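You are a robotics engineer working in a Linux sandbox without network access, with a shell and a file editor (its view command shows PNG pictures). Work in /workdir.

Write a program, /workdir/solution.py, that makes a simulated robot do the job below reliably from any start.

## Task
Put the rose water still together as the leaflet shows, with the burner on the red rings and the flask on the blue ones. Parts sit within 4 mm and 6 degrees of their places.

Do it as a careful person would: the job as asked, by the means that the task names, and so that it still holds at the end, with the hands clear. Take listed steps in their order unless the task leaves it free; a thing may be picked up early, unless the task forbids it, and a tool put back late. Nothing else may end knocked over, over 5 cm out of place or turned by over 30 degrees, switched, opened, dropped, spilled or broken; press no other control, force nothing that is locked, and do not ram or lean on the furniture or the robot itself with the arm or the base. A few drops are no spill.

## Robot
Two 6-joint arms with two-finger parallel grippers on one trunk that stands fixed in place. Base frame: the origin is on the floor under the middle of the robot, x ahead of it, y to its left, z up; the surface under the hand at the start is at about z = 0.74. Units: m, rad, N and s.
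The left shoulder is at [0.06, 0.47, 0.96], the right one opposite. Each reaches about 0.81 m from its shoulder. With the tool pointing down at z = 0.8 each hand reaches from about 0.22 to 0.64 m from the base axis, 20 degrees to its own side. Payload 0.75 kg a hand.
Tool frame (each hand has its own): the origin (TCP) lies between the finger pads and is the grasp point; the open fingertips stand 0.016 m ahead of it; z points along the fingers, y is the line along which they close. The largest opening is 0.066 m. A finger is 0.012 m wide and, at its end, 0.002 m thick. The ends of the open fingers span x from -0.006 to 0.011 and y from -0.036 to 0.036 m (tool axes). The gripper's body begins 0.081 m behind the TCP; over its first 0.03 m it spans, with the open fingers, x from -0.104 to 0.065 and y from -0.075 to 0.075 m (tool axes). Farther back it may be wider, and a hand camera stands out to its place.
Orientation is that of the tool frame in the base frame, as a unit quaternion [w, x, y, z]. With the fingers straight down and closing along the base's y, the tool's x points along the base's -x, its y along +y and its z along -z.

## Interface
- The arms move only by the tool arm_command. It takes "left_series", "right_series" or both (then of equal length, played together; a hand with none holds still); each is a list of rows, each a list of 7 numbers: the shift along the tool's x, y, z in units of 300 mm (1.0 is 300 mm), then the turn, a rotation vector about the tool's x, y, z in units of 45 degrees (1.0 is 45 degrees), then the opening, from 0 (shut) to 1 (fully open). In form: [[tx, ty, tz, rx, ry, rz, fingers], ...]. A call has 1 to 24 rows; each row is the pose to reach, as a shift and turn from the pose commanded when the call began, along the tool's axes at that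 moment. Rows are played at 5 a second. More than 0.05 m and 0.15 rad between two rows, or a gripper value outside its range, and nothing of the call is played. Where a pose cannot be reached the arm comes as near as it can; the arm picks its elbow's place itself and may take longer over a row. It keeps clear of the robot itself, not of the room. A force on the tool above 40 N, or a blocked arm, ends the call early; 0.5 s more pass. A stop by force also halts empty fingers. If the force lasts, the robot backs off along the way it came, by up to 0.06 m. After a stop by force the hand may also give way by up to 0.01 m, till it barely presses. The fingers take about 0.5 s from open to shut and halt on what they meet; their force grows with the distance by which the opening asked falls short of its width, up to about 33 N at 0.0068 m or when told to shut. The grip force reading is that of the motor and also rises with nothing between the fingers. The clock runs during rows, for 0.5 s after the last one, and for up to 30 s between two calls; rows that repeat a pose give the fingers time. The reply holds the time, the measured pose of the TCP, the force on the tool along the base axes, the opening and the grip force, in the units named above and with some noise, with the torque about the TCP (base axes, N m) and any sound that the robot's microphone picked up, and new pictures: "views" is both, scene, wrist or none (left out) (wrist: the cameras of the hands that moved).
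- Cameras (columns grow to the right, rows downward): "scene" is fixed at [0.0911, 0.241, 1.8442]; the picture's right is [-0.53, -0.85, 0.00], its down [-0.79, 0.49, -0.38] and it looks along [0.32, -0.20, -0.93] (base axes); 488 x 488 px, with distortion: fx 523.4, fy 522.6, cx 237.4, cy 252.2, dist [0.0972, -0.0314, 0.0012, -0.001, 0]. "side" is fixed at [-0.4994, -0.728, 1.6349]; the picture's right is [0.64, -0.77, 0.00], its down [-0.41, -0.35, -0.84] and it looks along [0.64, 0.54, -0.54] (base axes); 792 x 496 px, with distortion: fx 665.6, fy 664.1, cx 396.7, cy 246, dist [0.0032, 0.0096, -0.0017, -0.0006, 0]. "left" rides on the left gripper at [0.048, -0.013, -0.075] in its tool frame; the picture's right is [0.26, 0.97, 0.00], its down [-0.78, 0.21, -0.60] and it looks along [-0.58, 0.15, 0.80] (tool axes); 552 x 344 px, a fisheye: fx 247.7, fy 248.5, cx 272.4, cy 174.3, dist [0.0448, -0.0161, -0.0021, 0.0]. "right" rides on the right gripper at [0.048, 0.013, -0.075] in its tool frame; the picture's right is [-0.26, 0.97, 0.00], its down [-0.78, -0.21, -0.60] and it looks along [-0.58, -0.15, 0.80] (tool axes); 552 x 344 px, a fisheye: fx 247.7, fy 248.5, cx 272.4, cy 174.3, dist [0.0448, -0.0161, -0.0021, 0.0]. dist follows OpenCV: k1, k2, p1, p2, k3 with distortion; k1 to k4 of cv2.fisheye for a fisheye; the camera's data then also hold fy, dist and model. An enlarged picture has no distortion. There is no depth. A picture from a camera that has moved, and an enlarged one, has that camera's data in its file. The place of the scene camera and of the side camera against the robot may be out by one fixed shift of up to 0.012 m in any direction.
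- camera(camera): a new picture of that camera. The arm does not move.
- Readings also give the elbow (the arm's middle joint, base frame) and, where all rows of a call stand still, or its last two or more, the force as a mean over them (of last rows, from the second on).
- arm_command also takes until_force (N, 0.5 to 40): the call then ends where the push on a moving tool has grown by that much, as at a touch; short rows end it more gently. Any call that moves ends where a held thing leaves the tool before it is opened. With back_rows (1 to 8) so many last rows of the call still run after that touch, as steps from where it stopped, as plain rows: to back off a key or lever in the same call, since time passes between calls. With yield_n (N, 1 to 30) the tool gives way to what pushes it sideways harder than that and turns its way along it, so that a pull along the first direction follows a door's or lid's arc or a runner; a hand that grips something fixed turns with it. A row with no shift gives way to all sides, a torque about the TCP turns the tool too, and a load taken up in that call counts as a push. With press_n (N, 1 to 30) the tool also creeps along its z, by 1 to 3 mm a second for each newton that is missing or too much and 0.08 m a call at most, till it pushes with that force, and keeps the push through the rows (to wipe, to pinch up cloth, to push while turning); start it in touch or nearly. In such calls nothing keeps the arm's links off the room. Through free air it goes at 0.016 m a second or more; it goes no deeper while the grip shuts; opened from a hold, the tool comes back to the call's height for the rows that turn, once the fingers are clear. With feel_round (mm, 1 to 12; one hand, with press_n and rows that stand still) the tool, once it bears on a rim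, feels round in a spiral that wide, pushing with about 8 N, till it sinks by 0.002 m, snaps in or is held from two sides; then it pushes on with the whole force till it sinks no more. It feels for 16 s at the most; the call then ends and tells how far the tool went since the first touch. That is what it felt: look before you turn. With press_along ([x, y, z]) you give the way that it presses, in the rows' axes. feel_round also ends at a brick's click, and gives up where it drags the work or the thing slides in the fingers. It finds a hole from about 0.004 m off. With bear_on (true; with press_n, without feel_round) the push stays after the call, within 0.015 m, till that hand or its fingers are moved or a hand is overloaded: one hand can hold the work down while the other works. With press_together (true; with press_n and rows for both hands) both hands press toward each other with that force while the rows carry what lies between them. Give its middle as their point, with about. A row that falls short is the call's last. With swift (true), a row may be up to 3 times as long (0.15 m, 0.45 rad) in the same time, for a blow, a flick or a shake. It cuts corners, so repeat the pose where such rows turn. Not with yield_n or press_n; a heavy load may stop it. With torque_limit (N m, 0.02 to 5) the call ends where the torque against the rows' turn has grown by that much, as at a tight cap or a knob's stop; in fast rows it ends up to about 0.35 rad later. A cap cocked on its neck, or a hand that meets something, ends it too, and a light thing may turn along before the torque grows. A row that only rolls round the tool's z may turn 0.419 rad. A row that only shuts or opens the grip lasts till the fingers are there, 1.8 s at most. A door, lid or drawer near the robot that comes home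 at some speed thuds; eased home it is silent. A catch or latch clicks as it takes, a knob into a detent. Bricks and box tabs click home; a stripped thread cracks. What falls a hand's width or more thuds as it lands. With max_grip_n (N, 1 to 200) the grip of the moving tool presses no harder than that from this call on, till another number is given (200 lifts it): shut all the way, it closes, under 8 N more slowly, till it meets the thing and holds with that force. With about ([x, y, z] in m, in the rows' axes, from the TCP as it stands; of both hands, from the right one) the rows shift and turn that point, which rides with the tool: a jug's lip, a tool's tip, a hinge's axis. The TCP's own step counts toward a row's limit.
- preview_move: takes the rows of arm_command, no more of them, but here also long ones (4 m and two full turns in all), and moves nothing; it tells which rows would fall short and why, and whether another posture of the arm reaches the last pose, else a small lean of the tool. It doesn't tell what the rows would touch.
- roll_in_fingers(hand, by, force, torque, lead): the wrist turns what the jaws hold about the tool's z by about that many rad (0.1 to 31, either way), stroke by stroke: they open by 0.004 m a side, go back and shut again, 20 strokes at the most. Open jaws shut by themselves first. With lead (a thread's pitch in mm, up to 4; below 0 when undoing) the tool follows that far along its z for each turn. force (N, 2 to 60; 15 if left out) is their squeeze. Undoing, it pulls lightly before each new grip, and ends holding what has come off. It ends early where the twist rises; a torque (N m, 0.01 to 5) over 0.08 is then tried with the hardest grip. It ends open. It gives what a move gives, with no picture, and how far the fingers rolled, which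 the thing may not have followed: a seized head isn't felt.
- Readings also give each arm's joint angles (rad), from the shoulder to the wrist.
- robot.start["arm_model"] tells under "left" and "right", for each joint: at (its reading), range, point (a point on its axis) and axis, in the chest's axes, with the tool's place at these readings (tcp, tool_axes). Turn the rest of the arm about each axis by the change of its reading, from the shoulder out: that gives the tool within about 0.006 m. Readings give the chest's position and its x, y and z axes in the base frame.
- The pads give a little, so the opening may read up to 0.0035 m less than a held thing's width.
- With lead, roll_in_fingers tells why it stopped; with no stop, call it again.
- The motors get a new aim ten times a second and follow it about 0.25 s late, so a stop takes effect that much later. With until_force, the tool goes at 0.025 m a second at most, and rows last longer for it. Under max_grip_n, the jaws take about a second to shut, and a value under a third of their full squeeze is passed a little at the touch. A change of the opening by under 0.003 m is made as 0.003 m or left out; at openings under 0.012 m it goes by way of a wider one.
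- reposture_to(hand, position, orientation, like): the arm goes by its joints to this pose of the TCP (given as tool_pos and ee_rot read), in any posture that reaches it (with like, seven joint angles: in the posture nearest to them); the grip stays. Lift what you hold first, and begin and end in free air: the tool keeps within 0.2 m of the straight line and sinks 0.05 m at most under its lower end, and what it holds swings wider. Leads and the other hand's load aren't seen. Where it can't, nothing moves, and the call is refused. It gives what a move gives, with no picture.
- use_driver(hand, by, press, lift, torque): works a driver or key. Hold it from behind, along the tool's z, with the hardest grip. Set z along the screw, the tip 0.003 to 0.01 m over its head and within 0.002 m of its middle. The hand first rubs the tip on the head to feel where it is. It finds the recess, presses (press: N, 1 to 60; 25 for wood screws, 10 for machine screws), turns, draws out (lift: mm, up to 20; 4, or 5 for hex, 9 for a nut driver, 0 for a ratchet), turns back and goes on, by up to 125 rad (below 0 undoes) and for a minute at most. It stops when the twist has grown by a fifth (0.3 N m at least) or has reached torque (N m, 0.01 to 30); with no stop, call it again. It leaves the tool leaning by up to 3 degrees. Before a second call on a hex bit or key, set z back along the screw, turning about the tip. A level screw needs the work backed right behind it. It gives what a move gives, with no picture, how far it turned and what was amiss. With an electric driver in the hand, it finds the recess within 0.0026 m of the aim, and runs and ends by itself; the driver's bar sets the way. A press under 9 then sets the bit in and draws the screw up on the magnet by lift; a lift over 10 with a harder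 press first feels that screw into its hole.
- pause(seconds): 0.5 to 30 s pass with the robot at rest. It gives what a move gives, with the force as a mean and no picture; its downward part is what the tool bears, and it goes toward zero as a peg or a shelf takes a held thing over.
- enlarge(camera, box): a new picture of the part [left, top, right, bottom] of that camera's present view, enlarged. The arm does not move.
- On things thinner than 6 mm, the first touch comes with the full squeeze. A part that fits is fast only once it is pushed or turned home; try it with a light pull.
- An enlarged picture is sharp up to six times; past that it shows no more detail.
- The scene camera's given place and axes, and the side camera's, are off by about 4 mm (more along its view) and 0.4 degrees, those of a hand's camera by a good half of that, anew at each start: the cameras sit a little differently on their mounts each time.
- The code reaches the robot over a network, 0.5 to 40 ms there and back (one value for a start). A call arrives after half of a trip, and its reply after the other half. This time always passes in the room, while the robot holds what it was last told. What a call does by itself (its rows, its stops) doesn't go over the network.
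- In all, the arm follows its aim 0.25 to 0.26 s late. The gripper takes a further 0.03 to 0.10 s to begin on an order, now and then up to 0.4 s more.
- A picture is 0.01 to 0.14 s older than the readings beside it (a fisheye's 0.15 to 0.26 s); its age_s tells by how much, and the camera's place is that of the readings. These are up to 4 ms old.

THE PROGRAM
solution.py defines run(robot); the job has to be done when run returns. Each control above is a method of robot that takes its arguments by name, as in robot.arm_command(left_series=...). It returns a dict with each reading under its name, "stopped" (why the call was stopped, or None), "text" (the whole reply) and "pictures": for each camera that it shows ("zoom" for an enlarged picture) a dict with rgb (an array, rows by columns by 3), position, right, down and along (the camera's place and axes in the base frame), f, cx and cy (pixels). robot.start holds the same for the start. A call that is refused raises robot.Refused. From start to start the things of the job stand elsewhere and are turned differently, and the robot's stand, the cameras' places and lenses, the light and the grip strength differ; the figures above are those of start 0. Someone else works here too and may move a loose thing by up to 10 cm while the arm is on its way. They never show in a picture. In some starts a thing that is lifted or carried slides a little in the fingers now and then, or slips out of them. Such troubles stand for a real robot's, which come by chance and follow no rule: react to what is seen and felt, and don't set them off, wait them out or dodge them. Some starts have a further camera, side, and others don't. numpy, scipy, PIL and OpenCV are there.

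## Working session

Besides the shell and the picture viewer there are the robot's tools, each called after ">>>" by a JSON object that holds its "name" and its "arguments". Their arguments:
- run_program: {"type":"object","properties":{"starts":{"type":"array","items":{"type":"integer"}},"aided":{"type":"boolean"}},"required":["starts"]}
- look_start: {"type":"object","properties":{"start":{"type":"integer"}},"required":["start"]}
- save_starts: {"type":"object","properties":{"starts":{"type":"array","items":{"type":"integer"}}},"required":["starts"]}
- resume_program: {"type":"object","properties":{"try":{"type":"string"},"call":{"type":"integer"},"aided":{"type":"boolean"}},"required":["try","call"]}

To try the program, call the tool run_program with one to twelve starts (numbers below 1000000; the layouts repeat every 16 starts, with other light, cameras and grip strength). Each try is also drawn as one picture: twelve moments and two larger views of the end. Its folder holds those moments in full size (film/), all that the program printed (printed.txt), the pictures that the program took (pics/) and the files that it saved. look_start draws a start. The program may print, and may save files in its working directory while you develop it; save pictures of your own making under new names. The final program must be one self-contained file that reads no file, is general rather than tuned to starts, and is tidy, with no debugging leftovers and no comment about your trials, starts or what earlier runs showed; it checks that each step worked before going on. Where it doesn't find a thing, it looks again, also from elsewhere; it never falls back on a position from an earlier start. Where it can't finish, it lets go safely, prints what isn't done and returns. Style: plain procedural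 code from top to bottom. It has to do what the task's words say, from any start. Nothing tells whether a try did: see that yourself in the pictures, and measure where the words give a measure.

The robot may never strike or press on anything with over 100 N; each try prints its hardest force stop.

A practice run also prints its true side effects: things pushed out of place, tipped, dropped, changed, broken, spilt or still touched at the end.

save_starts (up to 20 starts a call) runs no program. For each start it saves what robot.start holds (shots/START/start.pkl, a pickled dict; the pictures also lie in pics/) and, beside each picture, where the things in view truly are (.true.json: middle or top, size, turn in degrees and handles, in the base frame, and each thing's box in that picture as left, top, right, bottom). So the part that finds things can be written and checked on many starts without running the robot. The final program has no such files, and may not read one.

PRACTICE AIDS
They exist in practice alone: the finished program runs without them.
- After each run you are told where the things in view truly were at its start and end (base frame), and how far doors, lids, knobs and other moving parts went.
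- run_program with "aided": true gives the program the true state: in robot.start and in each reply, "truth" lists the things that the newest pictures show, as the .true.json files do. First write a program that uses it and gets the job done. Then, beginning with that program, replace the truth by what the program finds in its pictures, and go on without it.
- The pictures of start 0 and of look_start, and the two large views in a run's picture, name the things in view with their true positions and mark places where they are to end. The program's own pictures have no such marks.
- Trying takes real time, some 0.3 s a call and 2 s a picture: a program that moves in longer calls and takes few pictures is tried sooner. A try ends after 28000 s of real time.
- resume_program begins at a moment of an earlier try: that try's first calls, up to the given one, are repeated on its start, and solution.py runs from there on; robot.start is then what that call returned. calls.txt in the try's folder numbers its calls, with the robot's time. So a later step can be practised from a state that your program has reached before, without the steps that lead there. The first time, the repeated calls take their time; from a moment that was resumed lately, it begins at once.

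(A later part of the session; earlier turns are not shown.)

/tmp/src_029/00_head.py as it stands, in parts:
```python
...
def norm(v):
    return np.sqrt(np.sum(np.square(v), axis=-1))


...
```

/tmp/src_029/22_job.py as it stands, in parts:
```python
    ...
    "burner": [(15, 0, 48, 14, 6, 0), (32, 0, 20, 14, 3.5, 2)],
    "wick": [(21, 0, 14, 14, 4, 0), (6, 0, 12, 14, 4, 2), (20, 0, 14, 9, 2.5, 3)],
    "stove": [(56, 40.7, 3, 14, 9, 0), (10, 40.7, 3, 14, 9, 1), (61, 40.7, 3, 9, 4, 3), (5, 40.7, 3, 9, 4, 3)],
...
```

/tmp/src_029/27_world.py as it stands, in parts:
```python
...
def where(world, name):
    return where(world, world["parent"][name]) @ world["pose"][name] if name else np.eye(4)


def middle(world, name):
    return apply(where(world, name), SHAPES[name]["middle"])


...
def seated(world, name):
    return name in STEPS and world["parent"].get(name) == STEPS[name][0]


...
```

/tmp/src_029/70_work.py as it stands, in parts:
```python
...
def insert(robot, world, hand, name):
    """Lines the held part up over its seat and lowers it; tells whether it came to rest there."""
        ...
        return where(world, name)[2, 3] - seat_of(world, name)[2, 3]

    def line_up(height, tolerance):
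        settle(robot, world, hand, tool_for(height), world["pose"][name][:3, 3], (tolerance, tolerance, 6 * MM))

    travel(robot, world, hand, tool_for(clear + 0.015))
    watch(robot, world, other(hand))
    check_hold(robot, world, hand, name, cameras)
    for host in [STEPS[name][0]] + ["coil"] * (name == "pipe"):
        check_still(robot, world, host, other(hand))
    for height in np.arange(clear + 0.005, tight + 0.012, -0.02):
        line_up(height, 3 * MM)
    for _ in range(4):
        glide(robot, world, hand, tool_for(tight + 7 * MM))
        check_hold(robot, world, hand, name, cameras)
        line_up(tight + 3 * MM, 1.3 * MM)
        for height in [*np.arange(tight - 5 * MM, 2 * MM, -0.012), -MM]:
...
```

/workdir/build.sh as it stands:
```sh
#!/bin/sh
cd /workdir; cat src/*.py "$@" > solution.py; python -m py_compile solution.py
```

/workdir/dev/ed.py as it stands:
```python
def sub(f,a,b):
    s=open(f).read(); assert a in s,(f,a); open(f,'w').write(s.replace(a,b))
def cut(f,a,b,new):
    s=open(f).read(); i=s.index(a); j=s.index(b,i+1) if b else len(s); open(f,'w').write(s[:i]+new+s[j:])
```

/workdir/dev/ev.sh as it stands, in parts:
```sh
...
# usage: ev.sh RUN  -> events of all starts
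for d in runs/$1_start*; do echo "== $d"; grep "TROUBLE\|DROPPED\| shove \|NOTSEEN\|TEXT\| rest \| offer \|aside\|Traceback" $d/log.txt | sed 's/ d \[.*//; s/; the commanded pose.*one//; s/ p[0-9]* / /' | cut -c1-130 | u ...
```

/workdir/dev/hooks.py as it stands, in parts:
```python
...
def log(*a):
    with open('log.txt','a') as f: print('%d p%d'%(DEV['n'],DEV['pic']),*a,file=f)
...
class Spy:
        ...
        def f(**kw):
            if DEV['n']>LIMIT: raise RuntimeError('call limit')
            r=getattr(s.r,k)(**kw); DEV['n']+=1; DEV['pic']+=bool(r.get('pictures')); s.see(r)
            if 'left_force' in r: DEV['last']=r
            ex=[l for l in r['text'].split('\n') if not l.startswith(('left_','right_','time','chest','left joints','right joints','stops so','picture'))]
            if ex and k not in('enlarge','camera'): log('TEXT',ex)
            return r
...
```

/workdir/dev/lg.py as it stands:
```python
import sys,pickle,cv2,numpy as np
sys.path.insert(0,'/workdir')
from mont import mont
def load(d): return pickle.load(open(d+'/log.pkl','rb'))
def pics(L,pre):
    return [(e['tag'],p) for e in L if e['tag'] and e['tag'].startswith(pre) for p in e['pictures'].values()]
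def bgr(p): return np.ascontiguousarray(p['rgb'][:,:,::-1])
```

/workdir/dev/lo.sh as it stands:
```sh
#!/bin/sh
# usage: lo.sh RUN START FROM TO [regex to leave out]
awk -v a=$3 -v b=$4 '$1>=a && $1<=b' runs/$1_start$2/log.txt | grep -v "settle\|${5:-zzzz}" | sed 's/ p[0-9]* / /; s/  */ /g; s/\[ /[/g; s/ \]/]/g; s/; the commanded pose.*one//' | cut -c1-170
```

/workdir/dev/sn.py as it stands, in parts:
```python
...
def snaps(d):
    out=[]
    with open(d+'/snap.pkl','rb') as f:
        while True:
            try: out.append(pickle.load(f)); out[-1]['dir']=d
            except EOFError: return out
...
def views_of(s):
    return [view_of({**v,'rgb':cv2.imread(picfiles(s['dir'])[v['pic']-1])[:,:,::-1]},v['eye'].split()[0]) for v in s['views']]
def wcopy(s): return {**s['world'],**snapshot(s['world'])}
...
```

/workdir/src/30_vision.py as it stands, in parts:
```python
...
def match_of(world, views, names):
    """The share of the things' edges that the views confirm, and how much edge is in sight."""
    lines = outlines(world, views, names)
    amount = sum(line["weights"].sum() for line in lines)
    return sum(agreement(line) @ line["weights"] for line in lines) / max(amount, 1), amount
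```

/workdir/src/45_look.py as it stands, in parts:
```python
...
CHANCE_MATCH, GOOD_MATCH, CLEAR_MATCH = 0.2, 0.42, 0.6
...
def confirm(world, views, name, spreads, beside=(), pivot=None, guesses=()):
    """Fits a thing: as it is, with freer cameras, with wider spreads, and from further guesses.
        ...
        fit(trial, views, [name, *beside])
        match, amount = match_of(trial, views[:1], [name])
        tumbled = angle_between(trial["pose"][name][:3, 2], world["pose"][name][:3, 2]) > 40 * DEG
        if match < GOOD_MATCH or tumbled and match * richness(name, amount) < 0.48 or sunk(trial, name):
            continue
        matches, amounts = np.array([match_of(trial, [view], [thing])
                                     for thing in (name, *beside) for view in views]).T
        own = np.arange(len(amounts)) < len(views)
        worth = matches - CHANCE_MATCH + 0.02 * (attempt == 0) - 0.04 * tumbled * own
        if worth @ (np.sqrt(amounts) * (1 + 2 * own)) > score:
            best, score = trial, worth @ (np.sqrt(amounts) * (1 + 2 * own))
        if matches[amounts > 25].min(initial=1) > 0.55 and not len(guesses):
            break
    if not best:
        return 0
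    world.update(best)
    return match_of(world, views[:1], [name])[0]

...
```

```bash
cd /workdir && cat dev/sn.py; dev/lo.sh 030 149 415 465 glide | grep -i "coil\|bucket"
```

```text
from vz import *
import json
def snaps(d):
    out=[]
    with open(d+'/snap.pkl','rb') as f:
        while True:
            try: out.append(pickle.load(f)); out[-1]['dir']=d
            except EOFError: return out
@functools.cache
def picfiles(d): return sorted([f for f in glob.glob(d+'/pics/*.png') if not os.path.basename(f).startswith('000_')],key=lambda f:int(os.path.basename(f).split('_')[0]))
def views_of(s):
    return [view_of({**v,'rgb':cv2.imread(picfiles(s['dir'])[v['pic']-1])[:,:,::-1]},v['eye'].split()[0]) for v in s['views']]
def wcopy(s): return {**s['world'],**snapshot(s['world'])}
def show(s,size=400,force=True):
    w=wcopy(s); V=views_of(s)
    if not confirm(w,V,s['name'],s['spreads'],s['beside'],s['pivot'],s.get('guesses',())) and force:
        loosen(w,s['name'],s['spreads'][0],s['pivot']); fit(w,V,[s['name'],*s['beside']])
    ims=[]
    for v in V:
        im=draw(w,v,[s['name'],*s['beside']],crop=False,size=size); cv2.putText(im,'%s %d %s %.2f'%(s['dir'][5:],s['n'],s['name'],match_of(w,[v],[s['name']])[0]),(3,14),0,.45,(0,255,255)); ims.append(im)
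    return ims
if __name__=='__main__':
    ims=[]
    for a in sys.argv[3:]:
        r,st,ns=a.split(':'); S=snaps('runs/%03d_start%s'%(int(r),st))
        for n in ns.split(','): ims+=show([s for s in S if s['kind']=='confirm' and s['n']<=int(n)][-1],int(sys.argv[2]))
    mont(ims,int(sys.argv[1]),out='v/a.png')
420 see coil r0.55/90 l0.55/39 d [-0.1 -0. 0.7] [-0.2 -0.8 -0.3] hands 0.1 0.1 off [1. -0.1 0.6] 0.5 err [5.8 1.5 -0.1] tilt 1/1
425 see coil r0.56/100 l0.56/62 d [-0.3 0.3 -0.2] [-0.6 -0.4 -0.7] hands 0.1 0.3 off [1.4 -0.5 0.4] 1.1 err [5.6 1.8 -0.2] tilt 1/0
425 DONE coil err [5.6 1.8 -0.2] tilt 1/0 lost real 1222 cpu 172
442 see coil l0.57/61 d [1.4 3.1 0.8] [0.1 -0.1 1.2] hands 0.6 0.0 err [3.6 6.1 0.9] tilt 2/0
```

```bash
cd /workdir && cat > dev/t46.py <<'EOF'
from sn import *
import vz
def trace(s):
    w=wcopy(s); V=views_of(s); name=s['name']; t0=where(w,name); f=vz.fit
    def g(tr,views,names):
        f(tr,views,names); print('   ',' '.join('%s %.2f/%d'%(k[:4],*match_of(tr,[v],[k])) for k in names for v in views),[(k[:4],((middle(tr,k)-middle(w,k))*1e3).round(1).tolist()) for k in names],((where(tr,views[0]['eye'])-where(w,views[0]['eye']))[:3,3]*1e3).round(1))
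    vz.fit=g; print(s['dir'],s['n'],name,' '.join('%s %.2f/%d'%(k[:4],*match_of(w,[v],[k])) for k in [name,*s['beside']] for v in V)); confirm(w,V,name,s['spreads'],s['beside'],s['pivot'],s['guesses']); vz.fit=f
if __name__=='__main__':
  for a in sys.argv[1:]:
    r,st,ns=a.split(':'); S=snaps('runs/%03d_start%s'%(int(r),st))
    for n in ns.split(','): trace([s for s in S if s['kind']=='confirm' and s['n']<=int(n)][-1])
EOF
python dev/t46.py 30:153:447 30:149:442,477; python dev/sn.py 3 500 30:153:447 30:149:442,477
```

```text
runs/030_start153 447 coil coil 0.48/63 buck 0.76/182 trip 0.79/164 funn 0.83/25
    coil 0.45/63 buck 0.75/182 trip 0.81/163 funn 0.83/25 [('coil', [-0.1, 0.4, 0.1]), ('buck', [-0.0, 0.1, 0.0]), ('trip', [0.0, 0.0, -0.0]), ('funn', [-0.0, -0.0, -0.0])] [-0. -0. -0.]
    coil 0.45/63 buck 0.75/182 trip 0.82/163 funn 0.82/25 [('coil', [-0.0, 1.0, 0.3]), ('buck', [-0.1, 0.6, 0.3]), ('trip', [0.0, 0.0, -0.0]), ('funn', [-0.0, -0.1, -0.1])] [-0.1  0.1  0.2]
    coil 0.55/62 buck 0.76/182 trip 0.83/163 funn 0.82/25 [('coil', [-0.1, 4.8, 1.5]), ('buck', [-0.1, 0.3, 0.2]), ('trip', [0.0, -0.1, -0.1]), ('funn', [-0.0, -0.1, -0.1])] [-0.   0.1  0.2]
runs/030_start149 442 coil coil 0.53/61 buck 0.49/147 trip 0.46/113 funn 0.69/35
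    coil 0.51/61 buck 0.66/147 trip 0.87/112 funn 0.79/27 [('coil', [-0.2, 0.9, -0.3]), ('buck', [-0.3, 0.5, -0.3]), ('trip', [-0.3, -0.2, -0.1]), ('funn', [0.1, -0.2, 0.1])] [0.  0.  0.1]
    coil 0.50/62 buck 0.67/147 trip 0.89/111 funn 0.81/27 [('coil', [-0.3, 0.9, -0.4]), ('buck', [-0.4, 0.5, -0.5]), ('trip', [-0.3, -0.2, -0.3]), ('funn', [0.1, 0.0, -0.0])] [0.9 0.2 1.7]
    coil 0.57/61 buck 0.67/147 trip 0.89/112 funn 0.80/27 [('coil', [-1.3, 3.7, 0.2]), ('buck', [-0.4, 0.4, -0.6]), ('trip', [-0.3, -0.4, -0.4]), ('funn', [0.1, 0.0, -0.1])] [0.3 0.2 0.6]
runs/030_start149 477 coil coil 0.41/108 buck 0.63/147 funn 0.75/27 trip 0.82/116
    coil 0.41/112 buck 0.67/148 funn 0.77/27 trip 0.88/114 [('coil', [-0.0, 0.2, 0.0]), ('buck', [0.1, -0.4, -0.1]), ('funn', [0.1, -0.0, -0.0]), ('trip', [0.1, -0.4, -0.1])] [-0.   0.1  0.1]
    coil 0.40/112 buck 0.69/148 funn 0.78/27 trip 0.89/115 [('coil', [-0.1, 0.0, 0.1]), ('buck', [0.1, -0.5, -0.1]), ('funn', [0.0, 0.0, -0.1]), ('trip', [0.1, -0.4, -0.2])] [-0.3  0.8  0.8]
    coil 0.40/115 buck 0.68/148 funn 0.78/27 trip 0.89/115 [('coil', [-0.0, 0.1, 0.0]), ('buck', [0.2, -0.8, -0.3]), ('funn', [0.0, 0.0, -0.1]), ('trip', [0.2, -0.6, -0.3])] [-0.1  0.4  0.3]
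```

View /workdir/v/a.png

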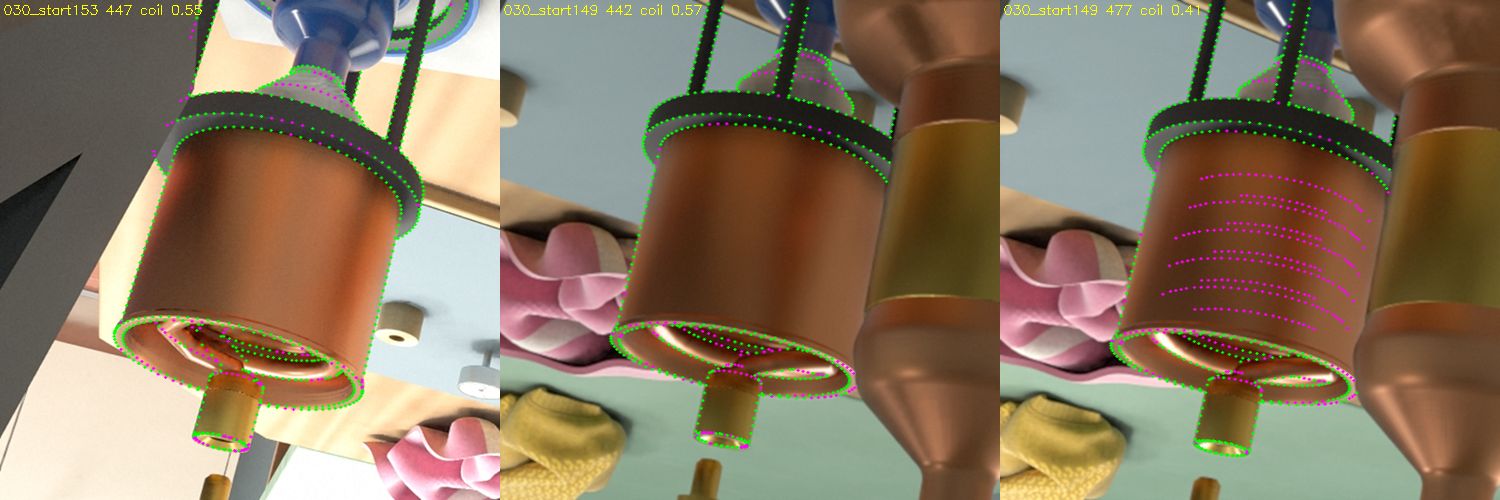

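```bash
cd /workdir && cat > dev/t47.py <<'EOF'
from t46 import *
import re
for d in sorted(glob.glob('runs/02[89]_*')+glob.glob('runs/030_*')):
    if not os.path.exists(d+'/snap.pkl'): continue
    big={}
    for l in open(d+'/log.txt'):
        m=re.match(r'(\d+) p\d+ +see (\w+) .* d \[(.*?)\] \[(.*?)\]',l)
        if m and (norm(np.array(m[3].split(),float))>1.8 or norm(np.array(m[4].split(),float))>3): big[int(m[1])]=l
    for s in snaps(d):
        if s['kind']=='confirm' and s['n'] in big and seated(s['world'],s['name']) and s['name'] in big[s['n']]:
            print(re.sub(' +',' ',big[s['n']]).strip()); 
            w=wcopy(s); V=views_of(s); name=s['name']; f=vz.fit; o=[]
            def g(tr,views,names): f(tr,views,names); o.append(' '.join('%.2f'%match_of(tr,[v],[name])[0] for v in views)+' d%.1f'%(norm(middle(tr,name)-middle(w,name))*1e3))
            vz.fit=g; confirm(w,V,name,s['spreads'],s['beside'],s['pivot'],s['guesses']); vz.fit=f; print('    ',d,o[:3])
EOF
python dev/t47.py; grep -h "see coil" runs/0{28,29,30}_*/log.txt | grep -v " r0\.[0-9]*/[0-9]* d" | awk '$5 ~ /^l/ {print $5,$6}' | tr '\n' ';'
```

```text
538 p248 see funnel r0.76/20 l0.67/4 d [-0. -2.2 -0.2] [0.1 0. 0. ] hands 1.2 3.0 off [0.8 2.2 0.8] 1.4 err [ 0.1 -9.7 0.2] tilt 1/0
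     runs/028_start131 ['0.72 0.52 d2.5', '0.76 0.67 d2.4']
424 p199 see coil l0.54/61 d [2.8 2.6 0.8] [-0.2 0.2 -0.6] hands 0.1 0.0 err [-2.5 -9.1 -0.1] tilt 1/0
     runs/028_start133 ['0.50 d0.4', '0.51 d0.6', '0.54 d4.3']
434 p197 see coil l0.57/63 d [-1.9 -3.1 1.1] [ 0.4 -0.8 -3.7] hands 0.4 0.0 err [23.7 11.3 1.4] tilt 1/0
     runs/028_start137 ['0.53 d0.3', '0.52 d0.4', '0.57 d3.6']
603 p273 see funnel r0.82/26 l0.80/24 d [-1.1 -0.4 -1.6] [-0.1 -0.3 -0. ] hands 0.3 0.3 off [0.9 0.5 0.4] 0.2 err [-0.8 1.9 0.9] tilt 0/0
     runs/028_start138 ['0.82 0.80 d1.5', '0.72 0.79 d2.1']
873 p504 see coil l0.55/58 d [-0.1 -1.4 0.5] [-2.8 0.5 -8.1] hands 0.9 0.1 err [-2.2 -1.6 0.4] tilt 3/0
     runs/029_start128 ['0.53 d0.5', '0.52 d0.5', '0.55 d2.3']
928 p527 see funnel r0.70/21 l0.68/16 d [-1.2 0. -1.8] [0.1 0.7 0. ] hands 0.4 0.9 off [-0.1 1.3 0.6] 0.6 err [-4.5 1.1 0.6] tilt 1/0
     runs/029_start128 ['0.66 0.69 d0.7', '0.65 0.78 d0.6', '0.70 0.68 d1.7']
601 p310 see coil l0.55/63 d [1.9 0.1 0.4] [ 3. -1.3 -1.4] hands 0.2 0.0 err [-6.9 1.5 2.2] tilt 3/0
     runs/029_start130 ['0.52 d0.4', '0.51 d0.6', '0.55 d1.9']
473 p234 see coil l0.57/65 d [ 4.2 -0.9 1.3] [ 0.2 0.1 -1.1] hands 0.2 0.0 err [-3.6 7.2 1.3] tilt 1/0
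     runs/029_start134 ['0.49 d0.4', '0.51 d1.2', '0.57 d5.2']
447 p221 see coil l0.53/58 d [2.4 2.1 1. ] [ 0.7 1.9 -12.7] hands 0.4 0.0 err [ 2.7 3.8 -0.4] tilt 1/0
     runs/029_start139 ['0.49 d0.6', '0.48 d0.4', '0.53 d3.3']
549 p266 see funnel r0.73/21 l0.00/0 d [-0.1 -3.1 -0.6] [0.7 0.1 0. ] hands 0.1 0.2 off [-0.9 0.3 0.3] 0.3 err [-5.8 4.3 -0.3] tilt 0/0
     runs/029_start143 ['0.73 0.00 d2.5']
442 p217 see coil l0.57/61 d [1.4 3.1 0.8] [ 0.1 -0.1 1.2] hands 0.6 0.0 err [3.6 6.1 0.9] tilt 2/0
     runs/030_start149 ['0.51 d0.9', '0.50 d1.0', '0.57 d3.9']
447 p212 see coil l0.55/62 d [-3. -3.5 1.3] [ 0.3 -0.3 -0.2] hands 0.2 0.0 err [ 0.1 -1.1 1.1] tilt 1/0
     runs/030_start153 ['0.45 d0.4', '0.45 d1.0', '0.55 d5.1']
700 p357 see dome l0.75/84 r0.57/65 d [ 1.9 2. -2.1] [ 0.4 -0.3 -0. ] hands 1.1 1.2 off [ 0.9 -3. -0.8] 0.9 err [ 4.4 4.3 -0. ] tilt 1/0
     runs/030_start154 ['0.75 0.57 d3.5']
534 p255 see coil r0.57/53 d [-2.1 1.4 0.3] [ 0.4 -0.4 3. ] hands 0.0 0.3 err [13.2 2.7 -0.6] tilt 2/0
     runs/030_start157 ['0.54 d0.8', '0.54 d1.5', '0.57 d3.9']
598 p296 see coil l0.63/59 d [0.8 2. 1. ] [-2. 2. 1.3] hands 0.7 0.0 err [ 8.1 -8.6 1.2] tilt 1/0
     runs/030_start162 ['0.51 d0.2', '0.50 d0.4', '0.63 d2.0']
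l0.48/60 d;l0.51/60 d;l0.70/37 d;l0.54/61 d;l0.57/63 d;l0.55/58 d;l0.68/141 d;l0.68/151 d;l0.66/147 d;l0.64/130 d;l0.55/63 d;l0.57/65 d;l0.58/58 d;l0.55/58 d;l0.53/58 d;l0.61/58 d;l0.55/71 d;l0.84/13 d;l0.51/55 d;l0.57/61 d;l0.53/62 d;l0.56/68 d;l0.63/54 d;l0.57/62 d;l0.55/62 d;l0.58/73 d;l0.56/62 d;l0.63/143 d;l0.62/142 d;l0.63/124 d;l0.63/59 d;
```

```bash
cd /workdir/src && python - <<'EOF'
import sys; sys.path.insert(0,'../dev')
from ed import *
sub('45_look.py','''        worth = matches - CHANCE_MATCH + 0.02 * (attempt == 0) - 0.04 * tumbled * own
''','''        surprise = 0.04 * tumbled + 0.1 * (attempt > 1 and seated(world, name))
        worth = matches - CHANCE_MATCH + 0.02 * (attempt == 0) - surprise * own
''')
sub('70_work.py','["coil"] * (name == "pipe")','["bucket"] * (name == "pipe")')
EOF
cd ..; sed -n 83,88p runs/030_start162/calls.txt | cut -c1-300; grep -n -B8 "did not shut" runs/029_start130/log.txt | cut -c1-160; python dev/sn.py 2 600 30:162:83 29:130:$(grep "did not shut" runs/029_start130/log.txt | head -1 | cut -d' ' -f1); grep -h -A9 "GRASP wick" runs/0{28,29,30}_*/log.txt | grep "GRASP\|width\|TROUBLE" | awk '{printf "%s ", ($3=="GRASP")? "\n"$5" "$7" "$9 : $4}' | tr '\n' ';'
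```

```text
83 137.9 s enlarge
84 139.7 s arm_command
85 140.8 s arm_command
86 141.9 s arm_command
87 143.4 s pause
88 144.8 s arm_command
82-104 p69   around left [-4.9 -0.8 -0.4 -9.1  5.6 -2. ]
83-105 p70   see wick l0.83/60 d [0.1 0.4 0.3] [0.7 0.4 0. ] hands 0.0 0.0  err [-4.8  3.4  1. ] tilt 0/0
84-105 p70 GRASP wick left tilt 30 w 0.014 q [-0.2  0.5  2.1  0.6  0.9 -2.4]
85-106 p70    glide [ 2.6 -0.4 -0.1] F [-6.2, 1.1, 4.3]
86-106 p70   settle 1 [ -3.1 -13.1  17.1] -> [ 2.7 -0.5 -0.1]
87-107 p71   see wick l0.84/57 d [-0.2 -0.1  0.1] [-0.  -0.1 -0. ] hands 0.2 0.0  err [-5.   3.6  0.8] tilt 0/0
88-108 p71    glide [ 0.7 -0.5 -0.1] F [1.0, -1.3, 4.0]
89-108 p71   settle 1 [  3.5 -10.7  16.9] -> [ 0.7 -0.5 -0.1]
90:110 p71 TROUBLE in grasp the fingers did not shut on the wick
;left -75 0.014 18.7 ;left -30 0.014 18.5 ;left 22 0.014 12.7 ;left -0 0.014 12.8 ;left 30 0.014 18.6 ;left 7 0.014 12.8 ;left 7 0.014 12.6 ;left -60 0.014 18.4 ;left 15 0.014 12.6 ;left 15 0.014 12.6 ;left 22 0.014 18.6 ;left 7 0.014 18.7 ;left 30 0.014 in ;left -60 0.014 18.6 ;left 15 0.014 12.6 ;left 7 0.014 12.6 ;left 7 0.014 12.4 ;left 7 0.014 12.7 ;left 15 0.014 12.6 ;left 15 0.014 in ;left 15 0.014 12.4 ;left 15 0.014 12.7 ;left -0 0.014 12.4 ;left 15 0.014 18.5 ;left 7 0.014 12.9 ;left -60 0.014 18.7 ;left 15 0.014 12.8 ;left -0 0.014 12.5 ;left 15 0.014 12.3 ;left 7 0.014 12.6 ;left 15 0.014 12.8 ;left 7 0.014 12.9 ;left 22 0.014 18.6 ;left 30 0.014 in ;left -60 0.014 18.7 
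```

View /workdir/v/a.png

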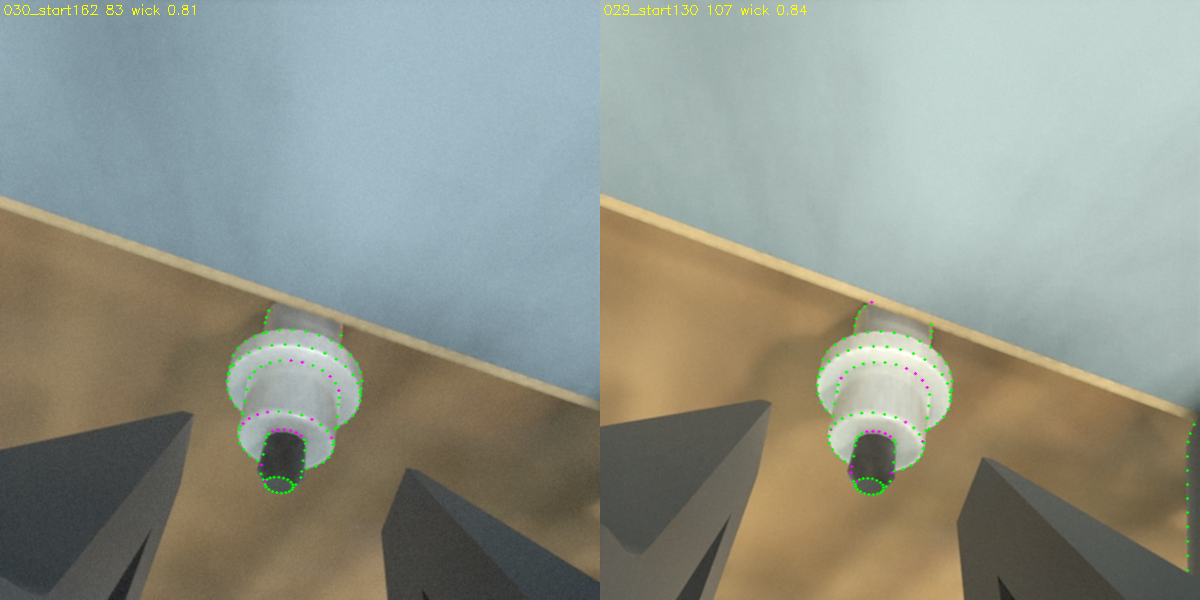

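```bash
cd /workdir/src && python - <<'EOF'
import sys; sys.path.insert(0,'../dev')
from ed import *
sub('22_job.py','"wick": [(21, 0, 14, 14, 4, 0),','"wick": [(22.7, 0, 14, 14, 3, 0),')
EOF
cd .. && ./build.sh && python -m pyflakes solution.py 2>&1 | head; python - <<'EOF'
import ast,re
s=open('/workdir/solution.py').read(); t=ast.parse(s)
names=[n.name for n in t.body if isinstance(n,(ast.FunctionDef,ast.ClassDef))]
for n in t.body:
    if isinstance(n,ast.Assign):
        names+=[x.id for tg in n.targets for x in ast.walk(tg) if isinstance(x,ast.Name)]
used=[x.id for x in ast.walk(t) if isinstance(x,ast.Name) and isinstance(x.ctx,ast.Load)]
print('unused',[n for n in names if n not in used])
for f in t.body:
    if isinstance(f,ast.FunctionDef):
        ld={x.id for x in ast.walk(f) if isinstance(x,ast.Name) and isinstance(x.ctx,ast.Load)}
        st={x.id for x in ast.walk(f) if isinstance(x,ast.Name) and isinstance(x.ctx,ast.Store)}|{a.arg for a in f.args.args}
        if st-ld-{'_'}: print(f.name,st-ld-{'_'})
print('nodoc',[f.name for f in t.body if isinstance(f,ast.FunctionDef) and not ast.get_docstring(f)])
EOF
awk 'length>100 {print FNR": "$0}' solution.py; for p in burner stove boiler column basket dome flask funnel tripod bucket coil pipe thermometer; do echo -n "$p: "; grep -h -A12 "GRASP $p" runs/0{28,29,30}_*/log.txt | grep " width" | awk '{printf "%.0f/%s\n",$4,$6}' | sort | uniq -c | awk '{printf "%sx%s ",$1,$2}'; echo; done
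```

```text
python3.13: No module named pyflakes
unused ['run']
nodoc ['norm', 'unit', 'turn', 'turn_vector', 'angle_between', 'wrap', 'pose', 'inverse', 'apply', 'shifted', 'nudged', 'heading', 'tube', 'box', 'solid', 'turned', 'finger', 'shapes', 'jacobian', 'lineage', 'where', 'middle', 'attach', 'snapshot', 'held_by', 'seated', 'lose', 'other', 'link_names', 'take_reading', 'camera_pose', 'covariance_root', 'correct', 'outlines', 'glide', 'set_fingers', 'backed', 'range_of', 'watch_place', 'pixels_of', 'point_at', 'sampled', 'out_of_sight', 'leaving_costs', 'put_in_seat', 'run']
103: # A cone row is: foot (3), axis (3), length, foot radius, head radius, weight (0 if it faces inward).
230:                       unit(out * length[i] - axis[i] * flare[i]), cones[i, 9] * slant[i] / counts[i]))
275:              (26.2, 27.9), (8.4, 43.9), (8.4, 57.8), (6.5, 57.8), (4.4, 54.2), (4.4, 42.2), (0, 42.2)],
354:     sheet = [(x, y + back, z) for x in (-210, 210) for y, z in ((-96, 0), (42, 263)) for back in (0, 2)]
358:         out[hand] = solid(box((-38, 28), (-75, 75), (-105, -80)), box((-35, 35), (-40, 40), (-235, -105)),
398:     "stove": [(56, 40.7, 3, 14, 9, 0), (10, 40.7, 3, 14, 9, 1), (61, 40.7, 3, 9, 4, 3), (5, 40.7, 3, 9, 4, 3)],
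409:              (-18, 0, 10, 9, 2.5, 3), (12, 0, 10, 9, 2.5, 3), (78, 0, 13, 10, 3.5, 4), (30, 0, 10, 10, 3, 5)],
417: # The things that the job does not move: from what, in which way (m) and how far round to look for each.
418: FIXTURES = {"boiler board": (None, 0.48, 0.33, 0.17), "cooler board": ("boiler board", 0, -0.6, 0.12),
647:         for name, place, spread, parent in zip(names, link_places(hand), LINK_SPREADS, [None] + names):
652:         fit(world, [view_of(start["pictures"][hand], hand)], [hand + " finger -1", hand + " finger 1"])
688:     """For each pixel, how clearly it lies on an edge, and the cosine and sine of twice its slope."""
701:         agree = cv2.pow(cv2.transform(slants, about(2, np.arange(8) * np.pi / 4)[:, :2, 0]).clip(0), 4)
751:         at = line["pixels"][:, None] + steps[:, None] * normals + aside * normals[..., ::-1] * [1, -1]
757:     offsets = steps[2:-2] + peak * (after - before) / np.maximum(4 * here - 2 * (before + after), 1e-6)
831:     """The ways in which a whole outline may be off, as no shape or lens is exact: shift and size."""
882:     return [name for name in world["pose"] if name in SHAPES and f"{hand} link 2" in lineage(world, name)]
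892:         near = np.maximum(np.maximum(outside[..., 0], outside[..., 1]), outside[..., 2]) - radii < gaps
924:     return np.vstack([start, reach(world, hand, np.array([nudged(first, p * step) for p in parts]))])
954:         ends = [[arm_at(world, hand, way[[0, -1]])[6][:, :3, 3] for way in ways] for ways in (outs, ins)]
993:     """How far commands must run ahead of joints that turn in this sense, for weight and friction."""
1008:     times = np.cumsum(np.r_[speeds, np.zeros(4 if marks[-1] > 0.06 else 1)]) / speeds.sum() * marks[-1]
1080: # The share of its edges that a picture confirms by chance, for a thing that is there, and beyond doubt.
1085: IN_HAND = np.array([(1, 0.3, 1, 10, 25, 10), (4, 0.7, 4, 50, 150, 50), (7, 1, 7, 80, 300, 80)]) / 1000
1151:         if match < GOOD_MATCH or tumbled and match * richness(name, amount) < 0.48 or sunk(trial, name):
1171:     gaps = {thing: clearance(world, skin, 0, [thing], 0.1) for thing in things(world, name, "leaflet", *SOCKETS)}
1204:     if not any(sight(robot, world, name, [first, other(first)], AT_REST) for first in (hand, other(hand))):
1209:     """Sights a thing whose pose is only roughly known: it may lie flatter, be turned or end for end."""
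1265:         to_tile = [[tile["f"], 0, tile["cx"] - 0.5], [0, tile.get("fy", tile["f"]), tile["cy"] - 0.5], UP]
1267:         total += cv2.warpPerspective(np.float32(np.dstack([tile["rgb"] * fade, fade])), to_tile @ to_eye,
1268:                                      (len(xs), len(ys)), flags=cv2.INTER_LINEAR | cv2.WARP_INVERSE_MAP)
1310:             heights[np.all(np.abs(local[:, :2]) < np.multiply(size[:2], MM), axis=1)] += size[2] * MM
1328:     """The turns about its x axis in which a part lies on a flat top, even if rocked by margin degrees."""
1362:     return turns_for(np.add.outer(lying_tilts(name), np.r_[0, slants, -slants]).ravel(), step, name != "pipe")
1366:     """Gives a top view its hues at half size, and how common each is on the table or by its edge."""
1378:     on_table = (np.abs(spots[..., 0] - world["edge"] - 0.28) < 0.29) & (np.abs(spots[..., 1]) < SIDEWAYS)
1434:     """Slides a thing's outlines over the evidence round a pixel; the best score and pose of each."""
1443:     seen_as = inverse(eye) @ pose(point_at(world, view, pixel, heights), rotations) @ pose(-shape["middle"])
1449:         scores = windows[(slopes, *np.clip(corners, 0, np.subtract(windows.shape[1:3], 1)).T)].mean(axis=0)
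1450:         found.append((2 * scores.max() * richness(name, amount), *divmod(scores.argmax(), len(scores))))
1488:         clash = -clearance(world, apply(t, SHAPES[name]["skin"]), 0, things(world, name, *SOCKETS), -3 * MM) - 3 * MM
1507:         evidence = evidence * np.float32(0.3 * view["open"] + 0.7 * cv2.dilate(odds, np.ones((5, 5))))[..., None]
1519:                  for item in scan(world, view, name, evidence, pixel, reach, likely_turns(name, propped))]
1575:                     or world["tried"][name] and examine_all_round(robot, world, name, HANDS) > 0.58):
1609:     """How well each of the loose parts among these matches in the camera of the hand on its side."""
1619:             matches[name] = GOOD_MATCH if out_of_sight(world, hand, name) else examine(robot, world, name, [hand])
1625:     """Checks the known things and looks for the lost ones with the scene camera; gives their scores."""
1653:     world["lost"].update(name for name, match in cross_check(robot, world, sought).items() if not match)
1688:                     family = ((2 * kind + side) * 48 + step) * 24 + i % (24 // WAYS_ROUND.get(name, 24))
1773:     """The roomiest level places for a part: on the left, in the middle, on the right, near both arms."""
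1780:     skins = np.vstack([apply(where(world, thing), SHAPES[thing]["skin"]) for thing in things(world, name)])
1833:         options.append((cost, hand, {"tool": inverse(where(world, name)) @ tool, "opening": WIDEST}))
1843:               for y, z in ((-0.14, 0.9), (0, 1.05), (0.14, 0.9)) for yaw in np.arange(12) * 30 * DEG]
1850:     for i, hand, k in np.transpose(np.unravel_index(np.argsort(hopes, axis=None)[:400], hopes.shape)):
1862:     """The hand, its start (as a grip) and the shift that best push a part to where it can be taken."""
1870:         if clearance(world, swept, 0, others) < 0 or direction[0] < 0.5 and swept[:, 0].min() < world["edge"] + 0.06:
1872:         after = min(grip_costs(world, name, shifted(t, SHOVE * direction), LIFT).min(), 3 * EXTRA_MOVE)
1874:         after += 20 * norm(ends[1] - [world["edge"] + 0.15, 0, TABLE]) + 200 * np.ptp(ground(world, ends))
1875:         for hand, tilt, roll, height in itertools.product(HANDS, (0, 20, 40), range(4), (4 * MM, 12 * MM)):
1882:             cost = after + roll % 2 + awkwardness(world, hand, way, SHOVE_OPENING, others, 0).max() / 2
1901:     there = np.inf if aside else leaving_costs(world, name, seat_of(world, name), STEPS[name][3] * MM + 0.015)
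1943:     The blue rings count as farther off where the tall side of the still will stand in front of them.
1978:             gaps = np.minimum(clearance(world, points, 0, others), points[..., 0].min(axis=1) - world["edge"])
2045:     glide(robot, world, hand, shifted(where(world, hand), rises[np.argmax(gaps > 7 * MM)] * UP), 0.008)
2078:             glide(robot, world, hand, shifted(goal, height * UP) @ inverse(world["pose"][name]), 0.004)
2094:         return shifted(seat_of(world, name), height * UP) @ spins[costs.argmin()] @ inverse(world["pose"][name])
2100:         settle(robot, world, hand, tool_for(height), world["pose"][name][:3, 3], (tolerance, tolerance, 6 * MM))
2224:     drag = not riders(world, "base") and len(world["tried"]["base"]) < MOST_DRAGS and plan_drag(world)
2233:     """Looks the finished still over from both sides; tells whether its outer parts still sit true."""
2273:         print("The still is put together" + ("." if checked else ", but the last look did not confirm it."))
burner: 4x46/48 29x47/48 2x48/48 
stove: 13x2/3 18x3/3 
boiler: 1x54/56 21x55/56 9x56/56 
column: 6x54/56 26x55/56 
basket: 2x11/13 30x12/13 
dome: 37x16/17 1x58/59 
flask: 23x17/18 9x18/18 4x38/40 1x39/40 
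funnel: 14x36/38 17x37/38 
tripod: 3x10/12 4x11/12 23x12/12 1x13/12 
bucket: 8x2/3 18x3/3 4x4/3 
coil: 26x16/16 5x17/16 1x7/8 1x8/8 
pipe: 1x13/13 1x8/10 33x9/10 
thermometer: 11x28/30 18x29/30 
```

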